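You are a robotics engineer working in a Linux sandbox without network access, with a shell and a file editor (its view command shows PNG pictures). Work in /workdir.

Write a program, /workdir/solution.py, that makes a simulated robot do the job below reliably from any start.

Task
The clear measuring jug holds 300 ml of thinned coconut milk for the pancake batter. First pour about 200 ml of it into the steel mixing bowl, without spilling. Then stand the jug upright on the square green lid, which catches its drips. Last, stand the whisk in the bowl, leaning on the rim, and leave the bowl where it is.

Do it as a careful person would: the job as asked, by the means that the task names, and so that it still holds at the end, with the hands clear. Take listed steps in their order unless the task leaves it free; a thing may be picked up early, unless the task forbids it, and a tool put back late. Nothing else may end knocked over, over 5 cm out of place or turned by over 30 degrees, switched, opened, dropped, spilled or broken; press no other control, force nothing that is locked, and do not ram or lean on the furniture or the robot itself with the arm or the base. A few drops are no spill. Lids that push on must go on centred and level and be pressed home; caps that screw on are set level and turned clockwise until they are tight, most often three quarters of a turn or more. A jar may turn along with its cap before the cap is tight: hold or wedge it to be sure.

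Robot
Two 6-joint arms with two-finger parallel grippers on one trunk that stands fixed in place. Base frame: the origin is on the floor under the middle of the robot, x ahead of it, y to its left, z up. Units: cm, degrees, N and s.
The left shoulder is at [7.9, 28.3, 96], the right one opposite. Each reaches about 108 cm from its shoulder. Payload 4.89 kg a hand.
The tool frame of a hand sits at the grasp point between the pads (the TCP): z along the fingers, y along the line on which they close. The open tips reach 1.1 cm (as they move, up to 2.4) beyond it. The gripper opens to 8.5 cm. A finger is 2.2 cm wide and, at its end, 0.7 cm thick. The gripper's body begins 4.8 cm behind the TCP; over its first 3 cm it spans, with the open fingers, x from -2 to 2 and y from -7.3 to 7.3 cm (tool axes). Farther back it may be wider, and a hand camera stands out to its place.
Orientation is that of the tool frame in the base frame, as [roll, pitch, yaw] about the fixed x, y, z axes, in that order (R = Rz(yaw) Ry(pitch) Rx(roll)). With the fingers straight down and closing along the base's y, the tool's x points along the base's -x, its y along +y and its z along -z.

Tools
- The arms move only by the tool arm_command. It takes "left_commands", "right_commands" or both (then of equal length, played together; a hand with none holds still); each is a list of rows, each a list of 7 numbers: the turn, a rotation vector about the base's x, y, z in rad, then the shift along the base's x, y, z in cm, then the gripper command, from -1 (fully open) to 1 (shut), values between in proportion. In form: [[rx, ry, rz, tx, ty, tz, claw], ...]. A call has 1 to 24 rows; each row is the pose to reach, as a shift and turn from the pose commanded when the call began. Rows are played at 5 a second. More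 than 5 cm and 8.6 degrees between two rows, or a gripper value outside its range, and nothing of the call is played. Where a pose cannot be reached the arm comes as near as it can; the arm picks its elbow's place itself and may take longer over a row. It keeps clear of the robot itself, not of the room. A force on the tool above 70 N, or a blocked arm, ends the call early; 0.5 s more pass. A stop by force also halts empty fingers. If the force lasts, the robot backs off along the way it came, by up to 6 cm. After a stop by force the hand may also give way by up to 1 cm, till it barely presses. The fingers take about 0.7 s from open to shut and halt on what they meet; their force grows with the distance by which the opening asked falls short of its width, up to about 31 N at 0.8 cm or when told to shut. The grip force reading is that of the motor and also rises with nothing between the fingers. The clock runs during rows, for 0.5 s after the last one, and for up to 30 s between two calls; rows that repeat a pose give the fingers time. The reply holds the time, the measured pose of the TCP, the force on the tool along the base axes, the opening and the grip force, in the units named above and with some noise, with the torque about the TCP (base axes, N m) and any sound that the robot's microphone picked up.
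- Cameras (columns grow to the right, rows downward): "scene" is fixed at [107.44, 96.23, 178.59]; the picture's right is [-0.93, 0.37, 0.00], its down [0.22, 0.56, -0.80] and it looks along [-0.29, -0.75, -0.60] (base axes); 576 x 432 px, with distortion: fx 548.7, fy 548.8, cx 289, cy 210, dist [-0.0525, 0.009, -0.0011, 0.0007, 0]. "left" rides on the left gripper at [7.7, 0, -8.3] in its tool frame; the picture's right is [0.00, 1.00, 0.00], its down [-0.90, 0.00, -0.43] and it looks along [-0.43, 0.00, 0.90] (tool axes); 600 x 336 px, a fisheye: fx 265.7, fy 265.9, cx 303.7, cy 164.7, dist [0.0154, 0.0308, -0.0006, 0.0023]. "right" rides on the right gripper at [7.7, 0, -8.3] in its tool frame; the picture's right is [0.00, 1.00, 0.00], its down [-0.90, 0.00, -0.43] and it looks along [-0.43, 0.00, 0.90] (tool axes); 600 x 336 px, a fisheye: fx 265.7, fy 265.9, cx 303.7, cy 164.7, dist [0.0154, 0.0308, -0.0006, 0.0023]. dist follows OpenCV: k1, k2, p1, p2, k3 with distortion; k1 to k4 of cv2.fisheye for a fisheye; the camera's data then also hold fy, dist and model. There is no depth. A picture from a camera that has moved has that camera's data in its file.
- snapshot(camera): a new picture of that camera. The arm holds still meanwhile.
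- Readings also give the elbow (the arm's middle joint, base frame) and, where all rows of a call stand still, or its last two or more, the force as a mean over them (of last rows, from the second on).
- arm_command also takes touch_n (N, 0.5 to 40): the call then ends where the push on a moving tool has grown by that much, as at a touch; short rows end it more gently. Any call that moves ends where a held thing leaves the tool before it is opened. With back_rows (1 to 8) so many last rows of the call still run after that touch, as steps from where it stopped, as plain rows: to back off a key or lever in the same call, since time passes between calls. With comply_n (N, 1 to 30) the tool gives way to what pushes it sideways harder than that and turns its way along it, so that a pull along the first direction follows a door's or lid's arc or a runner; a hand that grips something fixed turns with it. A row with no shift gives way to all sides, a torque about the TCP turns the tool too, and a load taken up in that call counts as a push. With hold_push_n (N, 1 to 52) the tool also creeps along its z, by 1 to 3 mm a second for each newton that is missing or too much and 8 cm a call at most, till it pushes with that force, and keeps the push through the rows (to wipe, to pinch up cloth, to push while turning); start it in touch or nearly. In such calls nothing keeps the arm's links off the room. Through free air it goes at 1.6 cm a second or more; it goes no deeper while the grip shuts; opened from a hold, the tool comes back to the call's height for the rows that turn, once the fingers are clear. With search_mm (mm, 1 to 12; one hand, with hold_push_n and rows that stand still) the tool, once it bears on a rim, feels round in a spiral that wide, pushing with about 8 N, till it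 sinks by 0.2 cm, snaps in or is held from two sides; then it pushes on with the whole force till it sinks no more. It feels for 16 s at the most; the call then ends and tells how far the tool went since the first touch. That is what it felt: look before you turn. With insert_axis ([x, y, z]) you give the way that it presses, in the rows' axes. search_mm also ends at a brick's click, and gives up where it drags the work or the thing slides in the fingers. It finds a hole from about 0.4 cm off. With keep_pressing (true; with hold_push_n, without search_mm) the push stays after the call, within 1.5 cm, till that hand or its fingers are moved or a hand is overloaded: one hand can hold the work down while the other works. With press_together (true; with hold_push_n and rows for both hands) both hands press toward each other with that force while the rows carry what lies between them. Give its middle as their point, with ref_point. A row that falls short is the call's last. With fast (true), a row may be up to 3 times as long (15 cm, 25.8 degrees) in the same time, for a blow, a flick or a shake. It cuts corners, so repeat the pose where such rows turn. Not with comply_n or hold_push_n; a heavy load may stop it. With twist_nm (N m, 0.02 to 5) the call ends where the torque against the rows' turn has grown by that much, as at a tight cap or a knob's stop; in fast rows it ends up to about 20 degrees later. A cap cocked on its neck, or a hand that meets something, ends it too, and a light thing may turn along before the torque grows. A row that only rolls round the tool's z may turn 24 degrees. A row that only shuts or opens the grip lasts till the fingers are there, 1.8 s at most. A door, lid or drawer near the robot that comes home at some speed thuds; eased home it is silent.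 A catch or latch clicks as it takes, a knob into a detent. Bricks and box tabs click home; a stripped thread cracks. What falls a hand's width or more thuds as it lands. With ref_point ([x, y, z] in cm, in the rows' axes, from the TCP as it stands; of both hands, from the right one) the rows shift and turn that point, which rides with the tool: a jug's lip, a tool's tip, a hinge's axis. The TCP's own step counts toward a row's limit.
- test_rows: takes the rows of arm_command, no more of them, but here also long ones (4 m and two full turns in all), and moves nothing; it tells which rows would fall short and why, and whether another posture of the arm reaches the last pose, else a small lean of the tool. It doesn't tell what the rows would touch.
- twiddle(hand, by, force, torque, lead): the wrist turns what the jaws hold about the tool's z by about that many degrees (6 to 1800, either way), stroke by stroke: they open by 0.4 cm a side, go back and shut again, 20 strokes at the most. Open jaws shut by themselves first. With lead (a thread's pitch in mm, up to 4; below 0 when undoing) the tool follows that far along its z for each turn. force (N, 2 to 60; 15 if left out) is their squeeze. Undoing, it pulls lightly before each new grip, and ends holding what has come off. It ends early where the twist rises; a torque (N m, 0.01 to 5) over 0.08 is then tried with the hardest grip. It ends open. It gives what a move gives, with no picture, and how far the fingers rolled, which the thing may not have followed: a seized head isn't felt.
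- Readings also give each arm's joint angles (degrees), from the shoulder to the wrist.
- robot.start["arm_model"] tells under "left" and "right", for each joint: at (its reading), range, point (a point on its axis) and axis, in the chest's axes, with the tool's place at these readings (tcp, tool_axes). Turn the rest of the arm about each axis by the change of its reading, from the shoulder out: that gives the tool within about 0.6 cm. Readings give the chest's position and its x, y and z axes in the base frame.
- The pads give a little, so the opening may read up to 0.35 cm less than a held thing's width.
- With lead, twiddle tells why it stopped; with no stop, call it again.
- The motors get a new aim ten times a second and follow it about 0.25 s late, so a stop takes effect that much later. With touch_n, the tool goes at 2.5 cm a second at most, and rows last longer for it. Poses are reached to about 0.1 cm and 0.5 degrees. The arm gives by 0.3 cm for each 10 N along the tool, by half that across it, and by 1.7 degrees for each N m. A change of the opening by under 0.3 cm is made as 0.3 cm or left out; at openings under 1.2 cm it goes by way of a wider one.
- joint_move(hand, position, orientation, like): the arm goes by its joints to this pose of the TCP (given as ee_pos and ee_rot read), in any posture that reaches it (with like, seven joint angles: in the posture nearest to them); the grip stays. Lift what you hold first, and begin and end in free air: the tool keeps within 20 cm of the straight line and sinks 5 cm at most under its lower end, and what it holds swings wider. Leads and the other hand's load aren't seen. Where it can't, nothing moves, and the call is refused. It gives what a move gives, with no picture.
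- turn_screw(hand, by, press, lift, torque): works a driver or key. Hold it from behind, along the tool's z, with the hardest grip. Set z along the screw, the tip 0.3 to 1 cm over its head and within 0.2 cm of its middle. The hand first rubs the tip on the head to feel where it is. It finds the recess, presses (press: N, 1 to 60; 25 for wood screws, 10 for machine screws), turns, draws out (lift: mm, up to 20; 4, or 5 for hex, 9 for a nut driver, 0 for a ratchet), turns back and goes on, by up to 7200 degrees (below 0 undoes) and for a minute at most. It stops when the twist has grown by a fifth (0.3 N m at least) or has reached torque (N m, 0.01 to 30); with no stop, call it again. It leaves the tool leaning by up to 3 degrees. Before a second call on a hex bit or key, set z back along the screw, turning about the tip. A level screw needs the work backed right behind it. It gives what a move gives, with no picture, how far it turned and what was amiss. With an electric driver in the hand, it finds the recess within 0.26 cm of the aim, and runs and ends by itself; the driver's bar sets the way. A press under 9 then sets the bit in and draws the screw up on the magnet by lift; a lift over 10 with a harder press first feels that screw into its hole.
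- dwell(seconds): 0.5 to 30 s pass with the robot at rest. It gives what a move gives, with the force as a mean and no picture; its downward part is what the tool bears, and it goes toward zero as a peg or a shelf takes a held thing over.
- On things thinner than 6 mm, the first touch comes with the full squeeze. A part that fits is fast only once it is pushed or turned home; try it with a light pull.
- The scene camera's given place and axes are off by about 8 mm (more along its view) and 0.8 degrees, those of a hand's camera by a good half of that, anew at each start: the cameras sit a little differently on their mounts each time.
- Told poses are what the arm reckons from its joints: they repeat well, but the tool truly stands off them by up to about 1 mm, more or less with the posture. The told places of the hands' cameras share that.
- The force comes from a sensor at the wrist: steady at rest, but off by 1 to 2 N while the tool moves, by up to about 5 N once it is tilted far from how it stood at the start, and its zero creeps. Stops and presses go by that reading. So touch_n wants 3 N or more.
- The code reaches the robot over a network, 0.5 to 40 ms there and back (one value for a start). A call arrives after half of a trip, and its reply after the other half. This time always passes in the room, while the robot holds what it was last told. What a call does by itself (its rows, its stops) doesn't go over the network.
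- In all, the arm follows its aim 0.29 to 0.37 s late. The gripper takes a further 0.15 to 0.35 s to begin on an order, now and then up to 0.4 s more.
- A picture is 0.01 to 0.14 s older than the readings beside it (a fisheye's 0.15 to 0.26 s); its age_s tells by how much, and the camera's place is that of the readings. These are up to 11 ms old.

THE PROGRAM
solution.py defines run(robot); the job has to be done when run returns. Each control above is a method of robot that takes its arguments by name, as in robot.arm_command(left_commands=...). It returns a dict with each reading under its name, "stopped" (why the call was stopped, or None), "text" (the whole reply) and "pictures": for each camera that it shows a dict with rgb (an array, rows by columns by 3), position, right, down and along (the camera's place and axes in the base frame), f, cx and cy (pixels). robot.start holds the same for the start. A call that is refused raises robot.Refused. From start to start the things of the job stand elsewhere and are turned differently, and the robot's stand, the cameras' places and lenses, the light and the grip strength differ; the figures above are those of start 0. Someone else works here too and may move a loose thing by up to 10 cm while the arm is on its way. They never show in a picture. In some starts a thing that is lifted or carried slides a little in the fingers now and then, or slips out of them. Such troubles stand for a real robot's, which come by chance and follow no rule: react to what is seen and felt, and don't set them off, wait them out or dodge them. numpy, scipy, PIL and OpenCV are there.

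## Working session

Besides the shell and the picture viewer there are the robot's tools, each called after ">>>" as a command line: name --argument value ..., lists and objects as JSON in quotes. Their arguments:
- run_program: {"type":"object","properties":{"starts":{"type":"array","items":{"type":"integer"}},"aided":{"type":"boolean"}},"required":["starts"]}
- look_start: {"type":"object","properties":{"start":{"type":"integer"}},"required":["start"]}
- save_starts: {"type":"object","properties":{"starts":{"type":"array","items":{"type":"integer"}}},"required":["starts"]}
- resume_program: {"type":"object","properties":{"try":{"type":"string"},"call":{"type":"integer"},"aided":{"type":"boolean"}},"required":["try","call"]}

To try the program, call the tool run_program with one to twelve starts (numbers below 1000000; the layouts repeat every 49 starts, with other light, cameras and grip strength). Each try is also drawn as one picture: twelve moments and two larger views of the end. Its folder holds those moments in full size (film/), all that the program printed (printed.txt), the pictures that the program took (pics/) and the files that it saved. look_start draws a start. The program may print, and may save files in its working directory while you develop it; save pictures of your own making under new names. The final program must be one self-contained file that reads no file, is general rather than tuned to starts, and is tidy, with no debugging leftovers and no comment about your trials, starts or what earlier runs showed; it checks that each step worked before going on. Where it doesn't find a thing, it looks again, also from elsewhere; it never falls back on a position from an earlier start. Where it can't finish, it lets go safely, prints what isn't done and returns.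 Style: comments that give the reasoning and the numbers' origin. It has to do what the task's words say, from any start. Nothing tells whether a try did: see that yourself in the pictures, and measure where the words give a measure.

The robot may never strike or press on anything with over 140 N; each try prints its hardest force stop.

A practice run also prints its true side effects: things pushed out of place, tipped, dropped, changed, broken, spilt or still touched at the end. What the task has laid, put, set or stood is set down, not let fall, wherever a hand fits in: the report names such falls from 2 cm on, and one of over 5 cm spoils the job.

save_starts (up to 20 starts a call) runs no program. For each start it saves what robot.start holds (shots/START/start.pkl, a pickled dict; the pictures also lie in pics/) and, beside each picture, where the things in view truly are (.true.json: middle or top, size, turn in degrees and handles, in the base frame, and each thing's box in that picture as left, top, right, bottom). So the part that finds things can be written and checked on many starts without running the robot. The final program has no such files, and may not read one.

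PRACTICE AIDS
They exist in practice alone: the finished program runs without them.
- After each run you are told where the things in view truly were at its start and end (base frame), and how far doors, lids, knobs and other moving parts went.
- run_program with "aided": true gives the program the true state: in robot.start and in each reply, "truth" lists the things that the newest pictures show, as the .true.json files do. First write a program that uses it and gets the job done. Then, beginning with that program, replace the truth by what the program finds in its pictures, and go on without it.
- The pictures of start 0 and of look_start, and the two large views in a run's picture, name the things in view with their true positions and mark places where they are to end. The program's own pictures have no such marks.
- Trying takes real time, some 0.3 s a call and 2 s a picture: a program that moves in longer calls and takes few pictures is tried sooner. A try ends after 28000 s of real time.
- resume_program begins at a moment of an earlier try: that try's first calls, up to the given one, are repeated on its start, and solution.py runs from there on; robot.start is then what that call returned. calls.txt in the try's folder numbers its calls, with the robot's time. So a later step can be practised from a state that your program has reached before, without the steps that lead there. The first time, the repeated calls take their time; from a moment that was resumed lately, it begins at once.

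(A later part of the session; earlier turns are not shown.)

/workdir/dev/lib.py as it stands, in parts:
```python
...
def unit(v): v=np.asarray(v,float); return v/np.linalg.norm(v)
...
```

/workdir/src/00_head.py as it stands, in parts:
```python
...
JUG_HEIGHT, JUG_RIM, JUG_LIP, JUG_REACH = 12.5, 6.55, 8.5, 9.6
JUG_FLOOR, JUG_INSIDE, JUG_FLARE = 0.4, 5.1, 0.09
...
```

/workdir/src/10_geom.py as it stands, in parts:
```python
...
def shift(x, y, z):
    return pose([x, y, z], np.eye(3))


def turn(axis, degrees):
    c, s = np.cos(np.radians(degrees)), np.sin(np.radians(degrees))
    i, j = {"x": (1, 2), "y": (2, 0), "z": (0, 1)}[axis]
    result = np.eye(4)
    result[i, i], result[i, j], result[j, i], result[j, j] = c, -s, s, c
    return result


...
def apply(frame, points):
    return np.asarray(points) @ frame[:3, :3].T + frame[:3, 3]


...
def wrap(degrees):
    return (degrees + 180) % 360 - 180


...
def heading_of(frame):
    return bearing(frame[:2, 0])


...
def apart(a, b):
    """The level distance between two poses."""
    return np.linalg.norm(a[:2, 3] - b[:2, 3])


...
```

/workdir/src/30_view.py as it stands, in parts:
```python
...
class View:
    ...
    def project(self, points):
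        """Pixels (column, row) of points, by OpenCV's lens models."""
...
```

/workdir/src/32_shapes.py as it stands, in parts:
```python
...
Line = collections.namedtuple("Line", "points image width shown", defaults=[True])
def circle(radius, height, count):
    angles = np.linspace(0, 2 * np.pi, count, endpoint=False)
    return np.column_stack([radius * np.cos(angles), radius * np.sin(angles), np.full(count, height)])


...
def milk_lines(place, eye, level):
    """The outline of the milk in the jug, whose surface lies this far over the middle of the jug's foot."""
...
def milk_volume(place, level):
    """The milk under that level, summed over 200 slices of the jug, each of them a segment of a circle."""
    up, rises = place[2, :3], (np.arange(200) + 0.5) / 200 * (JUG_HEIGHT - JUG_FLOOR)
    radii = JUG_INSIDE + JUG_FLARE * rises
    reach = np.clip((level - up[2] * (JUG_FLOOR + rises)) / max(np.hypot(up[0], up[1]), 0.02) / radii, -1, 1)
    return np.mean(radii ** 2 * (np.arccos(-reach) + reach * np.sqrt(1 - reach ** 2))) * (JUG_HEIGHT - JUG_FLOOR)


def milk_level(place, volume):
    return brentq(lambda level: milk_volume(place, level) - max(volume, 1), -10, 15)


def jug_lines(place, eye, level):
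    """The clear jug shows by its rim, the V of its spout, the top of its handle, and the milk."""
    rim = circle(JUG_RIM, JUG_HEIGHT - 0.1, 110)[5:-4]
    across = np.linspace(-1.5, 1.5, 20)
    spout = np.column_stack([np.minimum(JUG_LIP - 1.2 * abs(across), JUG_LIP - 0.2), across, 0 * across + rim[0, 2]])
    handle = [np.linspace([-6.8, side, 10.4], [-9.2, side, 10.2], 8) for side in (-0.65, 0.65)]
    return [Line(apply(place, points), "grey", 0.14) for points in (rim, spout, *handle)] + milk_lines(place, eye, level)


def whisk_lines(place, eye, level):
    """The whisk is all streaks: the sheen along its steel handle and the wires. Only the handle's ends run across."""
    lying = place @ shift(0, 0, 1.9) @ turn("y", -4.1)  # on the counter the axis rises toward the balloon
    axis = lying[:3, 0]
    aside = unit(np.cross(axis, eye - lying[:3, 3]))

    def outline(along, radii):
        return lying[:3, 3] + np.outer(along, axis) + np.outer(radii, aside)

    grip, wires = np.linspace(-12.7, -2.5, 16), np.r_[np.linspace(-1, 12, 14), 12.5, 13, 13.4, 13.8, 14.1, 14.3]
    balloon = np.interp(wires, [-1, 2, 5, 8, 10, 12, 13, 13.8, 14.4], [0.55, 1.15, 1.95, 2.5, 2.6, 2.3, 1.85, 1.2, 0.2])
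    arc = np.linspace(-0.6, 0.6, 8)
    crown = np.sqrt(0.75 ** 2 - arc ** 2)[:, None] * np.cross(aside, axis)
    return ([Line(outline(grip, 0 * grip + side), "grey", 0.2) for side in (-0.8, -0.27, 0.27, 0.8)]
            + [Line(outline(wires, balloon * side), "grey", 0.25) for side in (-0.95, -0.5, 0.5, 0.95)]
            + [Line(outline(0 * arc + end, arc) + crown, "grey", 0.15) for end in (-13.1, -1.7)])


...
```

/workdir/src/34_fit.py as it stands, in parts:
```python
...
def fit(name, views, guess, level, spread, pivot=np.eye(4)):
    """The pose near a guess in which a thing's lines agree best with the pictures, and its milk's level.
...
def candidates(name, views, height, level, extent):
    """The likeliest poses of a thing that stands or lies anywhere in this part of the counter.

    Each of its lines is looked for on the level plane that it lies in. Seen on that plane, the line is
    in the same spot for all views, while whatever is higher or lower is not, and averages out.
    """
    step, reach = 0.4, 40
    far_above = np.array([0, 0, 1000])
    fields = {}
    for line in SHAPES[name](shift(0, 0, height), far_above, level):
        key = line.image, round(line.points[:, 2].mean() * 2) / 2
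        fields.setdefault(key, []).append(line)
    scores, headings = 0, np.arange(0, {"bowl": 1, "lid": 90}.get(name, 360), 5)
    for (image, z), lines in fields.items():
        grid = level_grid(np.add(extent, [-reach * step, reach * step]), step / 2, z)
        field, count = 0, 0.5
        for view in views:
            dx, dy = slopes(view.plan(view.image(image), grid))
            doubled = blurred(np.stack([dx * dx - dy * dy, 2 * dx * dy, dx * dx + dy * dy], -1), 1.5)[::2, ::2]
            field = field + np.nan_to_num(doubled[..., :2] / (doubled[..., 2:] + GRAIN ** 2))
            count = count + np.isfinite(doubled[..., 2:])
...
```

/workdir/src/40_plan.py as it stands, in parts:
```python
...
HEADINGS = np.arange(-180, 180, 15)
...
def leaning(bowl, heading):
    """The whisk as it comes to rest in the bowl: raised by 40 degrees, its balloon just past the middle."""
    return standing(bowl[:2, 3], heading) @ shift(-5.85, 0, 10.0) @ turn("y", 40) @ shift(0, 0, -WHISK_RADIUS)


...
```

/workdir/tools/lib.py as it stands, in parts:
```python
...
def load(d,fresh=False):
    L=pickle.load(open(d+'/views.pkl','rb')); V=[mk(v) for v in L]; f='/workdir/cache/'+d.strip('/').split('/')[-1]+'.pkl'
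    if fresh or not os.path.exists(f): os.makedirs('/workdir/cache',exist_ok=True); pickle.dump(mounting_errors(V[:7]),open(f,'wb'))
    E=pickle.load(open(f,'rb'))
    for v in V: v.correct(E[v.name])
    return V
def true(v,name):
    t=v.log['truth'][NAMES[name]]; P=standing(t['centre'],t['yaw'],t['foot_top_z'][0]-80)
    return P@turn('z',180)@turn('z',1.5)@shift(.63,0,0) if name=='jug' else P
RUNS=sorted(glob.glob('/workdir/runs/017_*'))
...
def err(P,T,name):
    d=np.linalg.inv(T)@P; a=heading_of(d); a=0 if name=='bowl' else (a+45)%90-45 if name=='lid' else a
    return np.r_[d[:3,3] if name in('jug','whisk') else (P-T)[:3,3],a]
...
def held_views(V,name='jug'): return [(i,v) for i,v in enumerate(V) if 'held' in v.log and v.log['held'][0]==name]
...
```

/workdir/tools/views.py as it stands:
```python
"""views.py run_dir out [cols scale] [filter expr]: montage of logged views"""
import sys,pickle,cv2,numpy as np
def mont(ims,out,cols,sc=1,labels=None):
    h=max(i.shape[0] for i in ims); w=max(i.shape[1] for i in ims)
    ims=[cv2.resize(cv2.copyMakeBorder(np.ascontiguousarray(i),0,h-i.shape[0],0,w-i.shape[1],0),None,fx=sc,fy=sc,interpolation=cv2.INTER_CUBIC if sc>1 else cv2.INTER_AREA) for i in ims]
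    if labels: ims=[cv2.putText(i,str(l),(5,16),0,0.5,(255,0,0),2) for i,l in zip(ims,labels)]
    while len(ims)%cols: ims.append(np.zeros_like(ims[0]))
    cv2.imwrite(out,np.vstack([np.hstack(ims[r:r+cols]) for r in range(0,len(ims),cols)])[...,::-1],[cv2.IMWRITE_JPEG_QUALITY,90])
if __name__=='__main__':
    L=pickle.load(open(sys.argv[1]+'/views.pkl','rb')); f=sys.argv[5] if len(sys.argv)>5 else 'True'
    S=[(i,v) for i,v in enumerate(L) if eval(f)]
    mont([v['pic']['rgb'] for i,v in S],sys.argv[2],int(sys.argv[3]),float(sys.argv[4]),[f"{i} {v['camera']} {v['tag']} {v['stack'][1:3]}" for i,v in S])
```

View /workdir/v/w1.jpg

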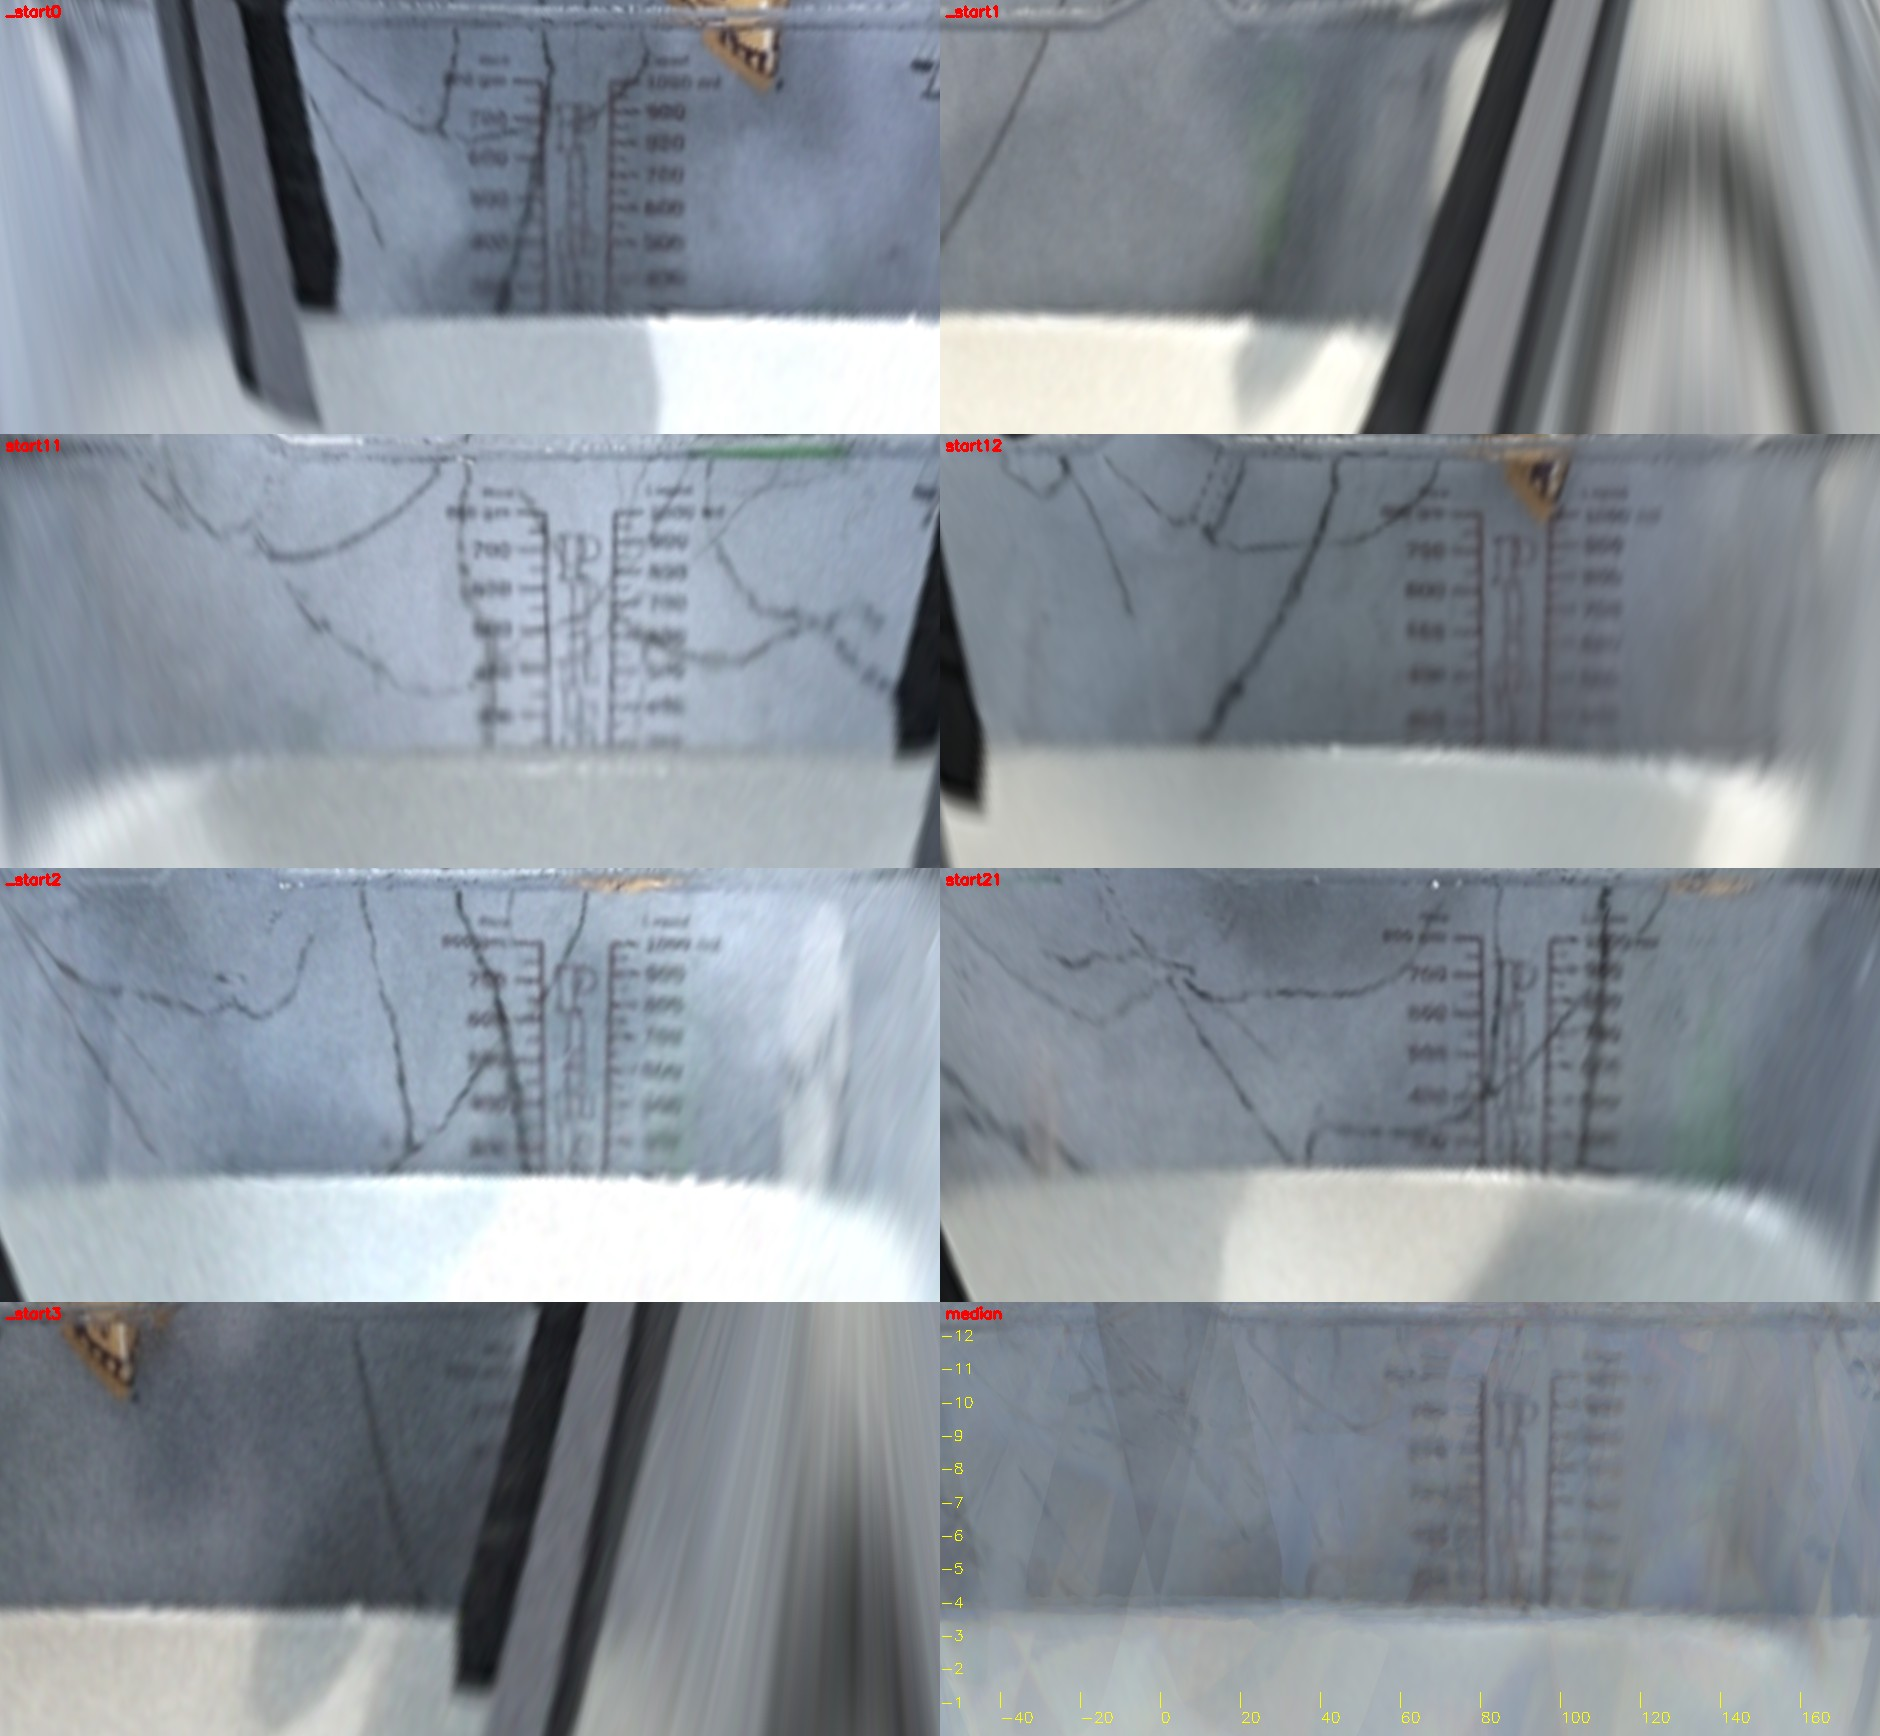

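```bash
cd /workdir && cat > /tmp/a.py <<'E'
exec(open('/workdir/tools/lib.py').read())
ims=[];lab=[]
A,Z=np.meshgrid(np.radians(np.arange(-150,-30,.25)),np.arange(13,0,-.03))
R=5.3+.09*(Z-.4); G=np.stack([R*np.cos(A),R*np.sin(A),Z],-1)
acc=[]
for d in RUNS:
    V=load(d)
    for i,v in enumerate(V):
        if i<7 or 'jug' not in v.log.get('find',[]): continue
        T=true(v,'jug')
        if apply(np.linalg.inv(T),v.camera[:3,3])[1]<2 or T[2,3]>80.2: continue
        f=fit('jug',[v],T,milk_level(T,310),[.3,.3,0,0,0,0,.3])
        im=cv2.remap(v.picture['rgb'],v.project(apply(f.place,G)).astype(np.float32),None,cv2.INTER_CUBIC)
        acc.append(im); ims.append(im); lab.append(d[-7:])
m=np.median(acc,0).astype(np.uint8).copy()
for a in range(-140,-30,20): cv2.putText(m,str(a),((a+150)*4,420),0,.5,(255,255,0),1); cv2.line(m,((a+150)*4,390),((a+150)*4,405),(255,255,0))
mont(ims[:7]+[m],'v/w1.jpg',4,1,lab[:7]+['median'])
E
python /tmp/a.py
```

```text
(no output)
```

View /workdir/v/w1.jpg

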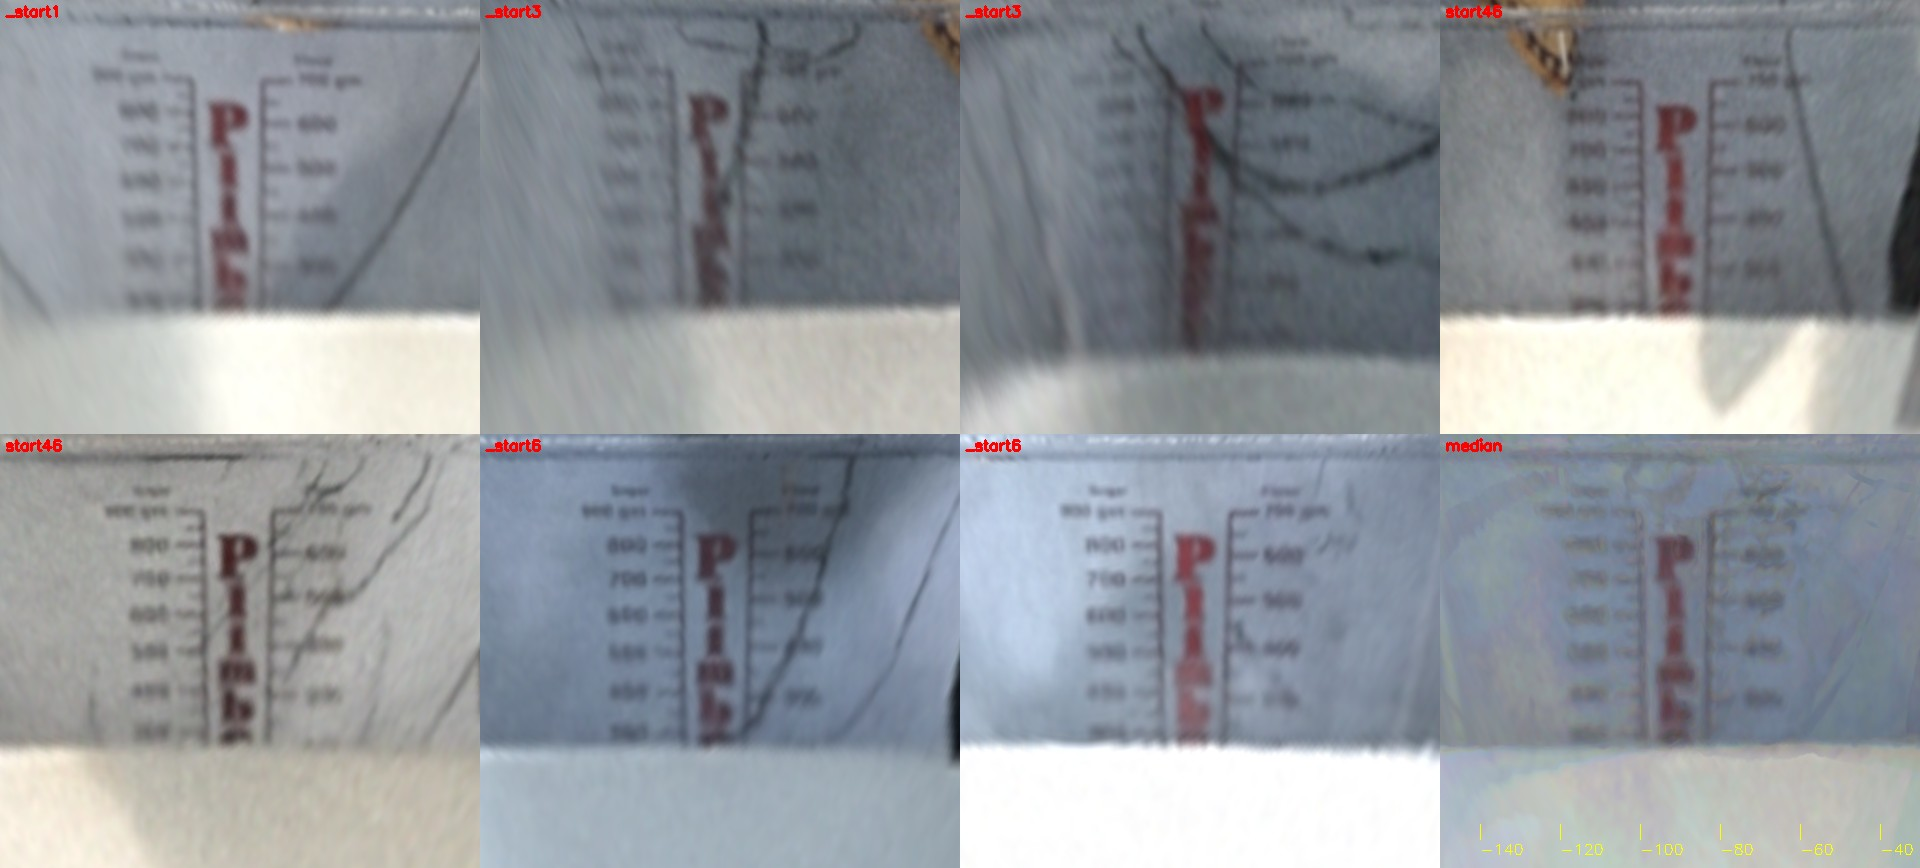

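```bash
cd /workdir && python - <<'E'
s=open('src/32_shapes.py').read()
a=s.index('def jug_lines'); b=s.index('def whisk_lines')
s=s[:a]+'''def scale_lines(place, eye, level):
    """The scales printed on both sides of the jug, each two rails with lettering between, unless seen edge-on."""
    heights = np.linspace(4.3, 10.5, 10)
    rail = np.column_stack([JUG_INSIDE + 0.2 + JUG_FLARE * (heights - JUG_FLOOR), 0 * heights, heights])
    frames = [place @ turn("z", side + off) for side in (90, -90) for off in (-8.4, 0, 8.4)]
    return [Line(apply(frame, rail), "grey", 0.12, abs(unit(apply(np.linalg.inv(frame), eye) - rail)[:, 0]) > 0.2)
            for frame in frames]


def jug_lines(place, eye, level):
    """The clear jug shows by its rim, the V of its spout, the top of its handle, its print and the milk."""
    rim = circle(JUG_RIM, JUG_HEIGHT - 0.1, 110)[5:-4]
    across = np.linspace(-1.5, 1.5, 20)
    spout = np.column_stack([np.minimum(JUG_LIP - 1.2 * abs(across), JUG_LIP - 0.2), across, 0 * across + rim[0, 2]])
    handle = [np.linspace([-6.8, side, 10.4], [-9.2, side, 10.2], 8) for side in (-0.65, 0.65)]
    return ([Line(apply(place, points), "grey", 0.14) for points in (rim, spout, *handle)]
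            + scale_lines(place, eye, level) + milk_lines(place, eye, level))


'''+s[b:]
open('src/32_shapes.py','w').write(s)
s=open('src/34_fit.py').read()
s=s.replace('''        key = line.image, round(line.points[:, 2].mean() * 2) / 2
        fields.setdefault(key, []).append(line)
''','''        if np.ptp(line.points[:, 2]) < 2:
            fields.setdefault((line.image, round(line.points[:, 2].mean() * 2) / 2), []).append(line)
''')
open('src/34_fit.py','w').write(s)
s=open('tools/lib.py').read().replace("@turn('z',1.5)","@turn('z',.5)"); open('tools/lib.py','w').write(s)
E
cat > /tmp/a.py <<'E'
exec(open('/workdir/tools/lib.py').read())
for d in (RUNS+sorted(glob.glob('/workdir/runs/018*')))[int(sys.argv[1])::2]:
    V=load(d); poured=False
    T=true(V[6],'jug'); lv=milk_level(T,310); C=candidates('jug',V[:7],0,lv,WORKTOP); t0=time.time()
    F=[fit('jug',V[:7],c,lv,[.6,.6,0,0,0,5,.3]) for c in C]
    print('survey',d[-7:],err(F[0].place,T,'jug'),np.array([f.score for f in F]),[round(wrap(heading_of(f.place)-heading_of(T))) for f in F],round(milk_volume(F[0].place,F[0].level)),round(time.time()-t0,1))
    for i,v in enumerate(V):
        poured|=v.log['tag'].startswith('at')
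        if i<7 or 'jug' not in v.log.get('find',[]): continue
        T=true(v,'jug'); lv=milk_level(T,108 if poured else 310)
        f=fit('jug',[v],T@shift(.3,-.3,0)@turn('z',2),lv,[.6,.6,0,0,0,4,.3])
        print('near',int(poured),d[-7:],i,err(f.place,T,'jug'),'score %.2f'%f.score,f.seen,flush=True)
E
export OMP_NUM_THREADS=1; (python /tmp/a.py 0 > /tmp/o0 & python /tmp/a.py 1 > /tmp/o1; wait); sort /tmp/o0 /tmp/o1
```

```text
near 0 _start0 10 [-0.04  0.22  0.   -0.65] score 0.71 215
near 0 _start0 11 [0.15 0.12 0.   1.17] score 0.69 220
near 0 _start0 7 [ 0.01  0.14  0.   -1.18] score 0.68 209
near 0 _start1 7 [ 0.1  -0.01  0.    0.16] score 0.56 217
near 0 _start2 7 [-0.01  0.07  0.    1.2 ] score 0.60 213
near 0 _start3 7 [ 0.09  0.28  0.   -2.81] score 0.66 217
near 0 _start4 7 [ 0.23  0.13  0.   -2.12] score 0.66 211
near 0 _start5 7 [-0.    0.04  0.    0.29] score 0.62 211
near 0 _start6 10 [-0.07 -0.03  0.    0.04] score 0.66 209
near 0 _start6 11 [-0.01  0.05  0.    0.96] score 0.65 214
near 0 _start6 7 [ 0.   -0.05  0.   -0.57] score 0.59 207
near 0 _start7 7 [-0.04  0.03  0.    5.68] score 0.69 198
near 0 _start8 7 [ 0.   -0.15  0.    0.78] score 0.58 217
near 0 start11 10 [0.1  0.08 0.   2.25] score 0.69 203
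near 0 start11 11 [0.13 0.12 0.   2.12] score 0.61 219
near 0 start11 7 [0.08 0.   0.   1.92] score 0.65 204
near 0 start12 10 [ 0.1  -0.07  0.    2.02] score 0.59 214
near 0 start12 11 [-0.05  0.05  0.    1.7 ] score 0.59 220
near 0 start12 7 [0.06 0.12 0.   0.04] score 0.66 210
near 0 start20 7 [-0.08  0.03  0.    0.1 ] score 0.58 219
near 0 start21 7 [-0.05 -0.04  0.    7.58] score 0.60 214
near 0 start25 7 [-0.07  0.11  0.   -2.79] score 0.67 214
near 0 start34 7 [ 0.1   0.09  0.   -1.87] score 0.69 214
near 0 start43 10 [-0.15  0.23  0.    0.95] score 0.60 225
near 0 start43 11 [0.16 0.15 0.   0.49] score 0.61 218
near 0 start43 7 [-0.03  0.12  0.   -1.29] score 0.63 230
near 0 start44 7 [0.01 0.07 0.   2.33] score 0.68 206
near 0 start46 10 [ 0.02 -0.05  0.    1.37] score 0.62 212
near 0 start46 11 [ 0.01  0.06  0.   -0.46] score 0.58 217
near 0 start46 7 [-0.11 -0.15  0.    0.91] score 0.67 219
near 1 _start0 29 [0.24 0.58 0.   3.28] score 0.49 242
near 1 _start1 25 [ 0.07 -0.04  0.    2.61] score 0.59 217
near 1 _start2 25 [ 0.2   0.02  0.   -0.28] score 0.56 210
near 1 _start3 25 [ 0.15 -0.3   0.    6.32] score 0.55 228
near 1 _start5 25 [ 0.12  0.21  0.   -0.1 ] score 0.58 210
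near 1 _start6 29 [ 0.01 -0.11  0.   -0.54] score 0.40 223
near 1 _start8 25 [ 0.06 -0.12  0.   -0.34] score 0.58 215
near 1 start11 29 [ 0.47 -0.05  0.    3.16] score 0.57 220
near 1 start12 29 [ 0.12 -0.31  0.    5.11] score 0.44 225
near 1 start21 25 [0.03 0.19 0.   1.25] score 0.55 215
near 1 start43 29 [0.07 0.22 0.   0.78] score 0.44 223
near 1 start46 29 [ 0.19  0.29  0.   -0.92] score 0.55 218
survey _start0 [ 0.09 -0.09  0.    1.69] [0.55 0.48 0.49] [2, 125, 68] 319 2.2
survey _start1 [0.06 0.   0.   2.91] [0.57 0.52 0.51] [3, -89, -54] 313 2.5
survey _start2 [-0.1   0.23  0.   -0.15] [0.57 0.48 0.54] [0, 53, -177] 315 3.1
survey _start3 [0.23 0.06 0.   0.16] [0.55 0.49 0.49] [0, 100, -85] 315 3.6
survey _start4 [0.15 0.13 0.   2.18] [0.59 0.53 0.55] [2, -56, -178] 311 3.1
survey _start5 [-0.11  0.29  0.   -1.63] [0.57 0.52 0.51] [-2, 80, 123] 313 3.3
survey _start6 [-0.13  0.05  0.    5.21] [0.59 0.55 0.53] [5, -163, 140] 309 2.6
survey _start7 [-0.06  0.12  0.    2.14] [0.54 0.49 0.47] [2, -83, 125] 317 3.2
survey _start8 [-0.08  0.01  0.   -1.76] [0.57 0.48 0.49] [-2, 89, 35] 313 3.4
survey start11 [0.14 0.16 0.   3.31] [0.55 0.48 0.48] [3, -99, -79] 317 3.3
survey start12 [-0.05  0.04  0.    1.82] [0.57 0.5  0.49] [2, 64, -112] 318 3.1
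survey start20 [ 0.17  0.16  0.   -0.5 ] [0.52 0.49 0.48] [-1, -179, 123] 309 3.3
survey start21 [ 0.01  0.29  0.   -1.8 ] [0.55 0.53 0.5 ] [-2, -175, 84] 316 3.2
survey start25 [0.07 0.01 0.   0.04] [0.58 0.52 0.52] [0, 85, 126] 309 3.0
survey start34 [ 0.09 -0.01  0.    1.26] [0.6  0.54 0.57] [1, -39, 174] 308 3.1
survey start43 [ 0.62 -0.05  0.    1.52] [0.58 0.48 0.46] [2, -36, 82] 316 3.4
survey start44 [0.09 0.04 0.   0.34] [0.54 0.51 0.49] [0, -177, 113] 309 3.2
survey start46 [-0.07  0.06  0.    2.1 ] [0.6  0.49 0.53] [2, -110, -177] 313 3.5
```

```bash
cd /workdir && cat > /tmp/a.py <<'E'
exec(open('/workdir/tools/lib.py').read())
exec(open('/workdir/src/40_plan.py').read())
for d in (RUNS+sorted(glob.glob('/workdir/runs/018*')))[int(sys.argv[1])::2]:
    V=load(d); o=d[-7:]
    for ext in (WORKTOP,((46,106),(-55,55))):
        C=candidates('whisk',V[:7],0,0,ext); T=true(V[6],'whisk')
        o+=' | '+str([(*c[:2,3].round().astype(int).tolist(),round(heading_of(c)),round(float(fit('whisk',V[:7],c,0,[.8,.6,0,0,0,4,0]).score),2)) for c in C[1:] if apart(c,T)>18])
    B=true(V[6],'bowl')
    o+=' ring %.2f'%max(fit('whisk',V[:7],leaning(B,h),0,[.5,.5,.3,0,3,6,0],shift(10,0,2.7)).score for h in HEADINGS[::3])
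    E=[v for v in V if v.log['tag']=='end']
    if E and 'whisk' in E[0].log['truth']:
        g=[v.log['held'][1] for i,v in held_views(V,'whisk')][-1]; g=shift(0,0,-4)@g
        f=fit('whisk',E,g,0,[.5,.5,.3,0,3,6,0],shift(10,0,2.7))
        o+=' end %.2f %s'%(f.score,apply(f.place,[0,0,2.7])-E[0].log['truth']['whisk']['centre'])+' scene only %.2f'%fit('whisk',E[2:],g,0,[.5,.5,.3,0,3,6,0],shift(10,0,2.7)).score
        o+=' wrong '+str(np.array([fit('whisk',E,leaning(B,heading_of(g)+a),0,[.5,.5,.3,0,3,6,0],shift(10,0,2.7)).score for a in (40,120,180)]))
    print(o,flush=True)
E
export OMP_NUM_THREADS=1; (python /tmp/a.py 0 > /tmp/o0 & python /tmp/a.py 1 > /tmp/o1; wait); sort /tmp/o0 /tmp/o1
```

```text
_start0 | [] | [] ring 0.04 end 0.31 [ 0.14 -0.12  0.1 ] scene only 0.44 wrong [0.08 0.04 0.06]
_start1 | [] | [] ring 0.07 end 0.29 [-0.   -0.24  0.21] scene only 0.41 wrong [ 0.09  0.03 -0.  ]
_start2 | [(89, 57, -170, 0.67)] | [] ring 0.05 end 0.35 [-0.03 -0.26 -0.48] scene only 0.54 wrong [ 0.05  0.05 -0.01]
_start3 | [] | [] ring 0.05 end 0.38 [ 0.28 -0.46 -0.33] scene only 0.48 wrong [0.25 0.04 0.03]
_start4 | [] | [] ring 0.04
_start5 | [(94, 57, -170, 0.67), (97, 57, -5, 0.65)] | [] ring 0.08 end 0.32 [ 0.27 -0.22 -0.21] scene only 0.45 wrong [0.1  0.18 0.14]
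_start6 | [] | [] ring 0.07
_start7 | [] | [] ring 0.07
_start8 | [] | [] ring 0.12 end 0.27 [ 0.26 -0.43 -0.3 ] scene only 0.24 wrong [0.19 0.09 0.02]
start11 | [(102, -34, -45, 0.2)] | [(102, -34, -45, 0.2)] ring 0.06 end 0.43 [-0.02  0.1   0.01] scene only 0.48 wrong [ 0.14 -0.    0.04]
start12 | [] | [] ring 0.04
start20 | [] | [] ring 0.12
start21 | [(89, 56, -170, 0.65), (92, 57, 0, 0.61)] | [] ring 0.07
start25 | [(87, 62, -5, 0.61)] | [] ring 0.07
start34 | [(97, -29, -45, 0.24)] | [(90, -23, -35, 0.21)] ring 0.06
start43 | [] | [] ring 0.12
start44 | [(83, 61, -170, 0.72)] | [(97, -29, -45, 0.21)] ring 0.06
start46 | [(83, 56, -170, 0.69)] | [(97, -33, -45, 0.21)] ring 0.05 end 0.49 [-0.1  -0.44 -0.44] scene only 0.57 wrong [0.3  0.03 0.16]
```

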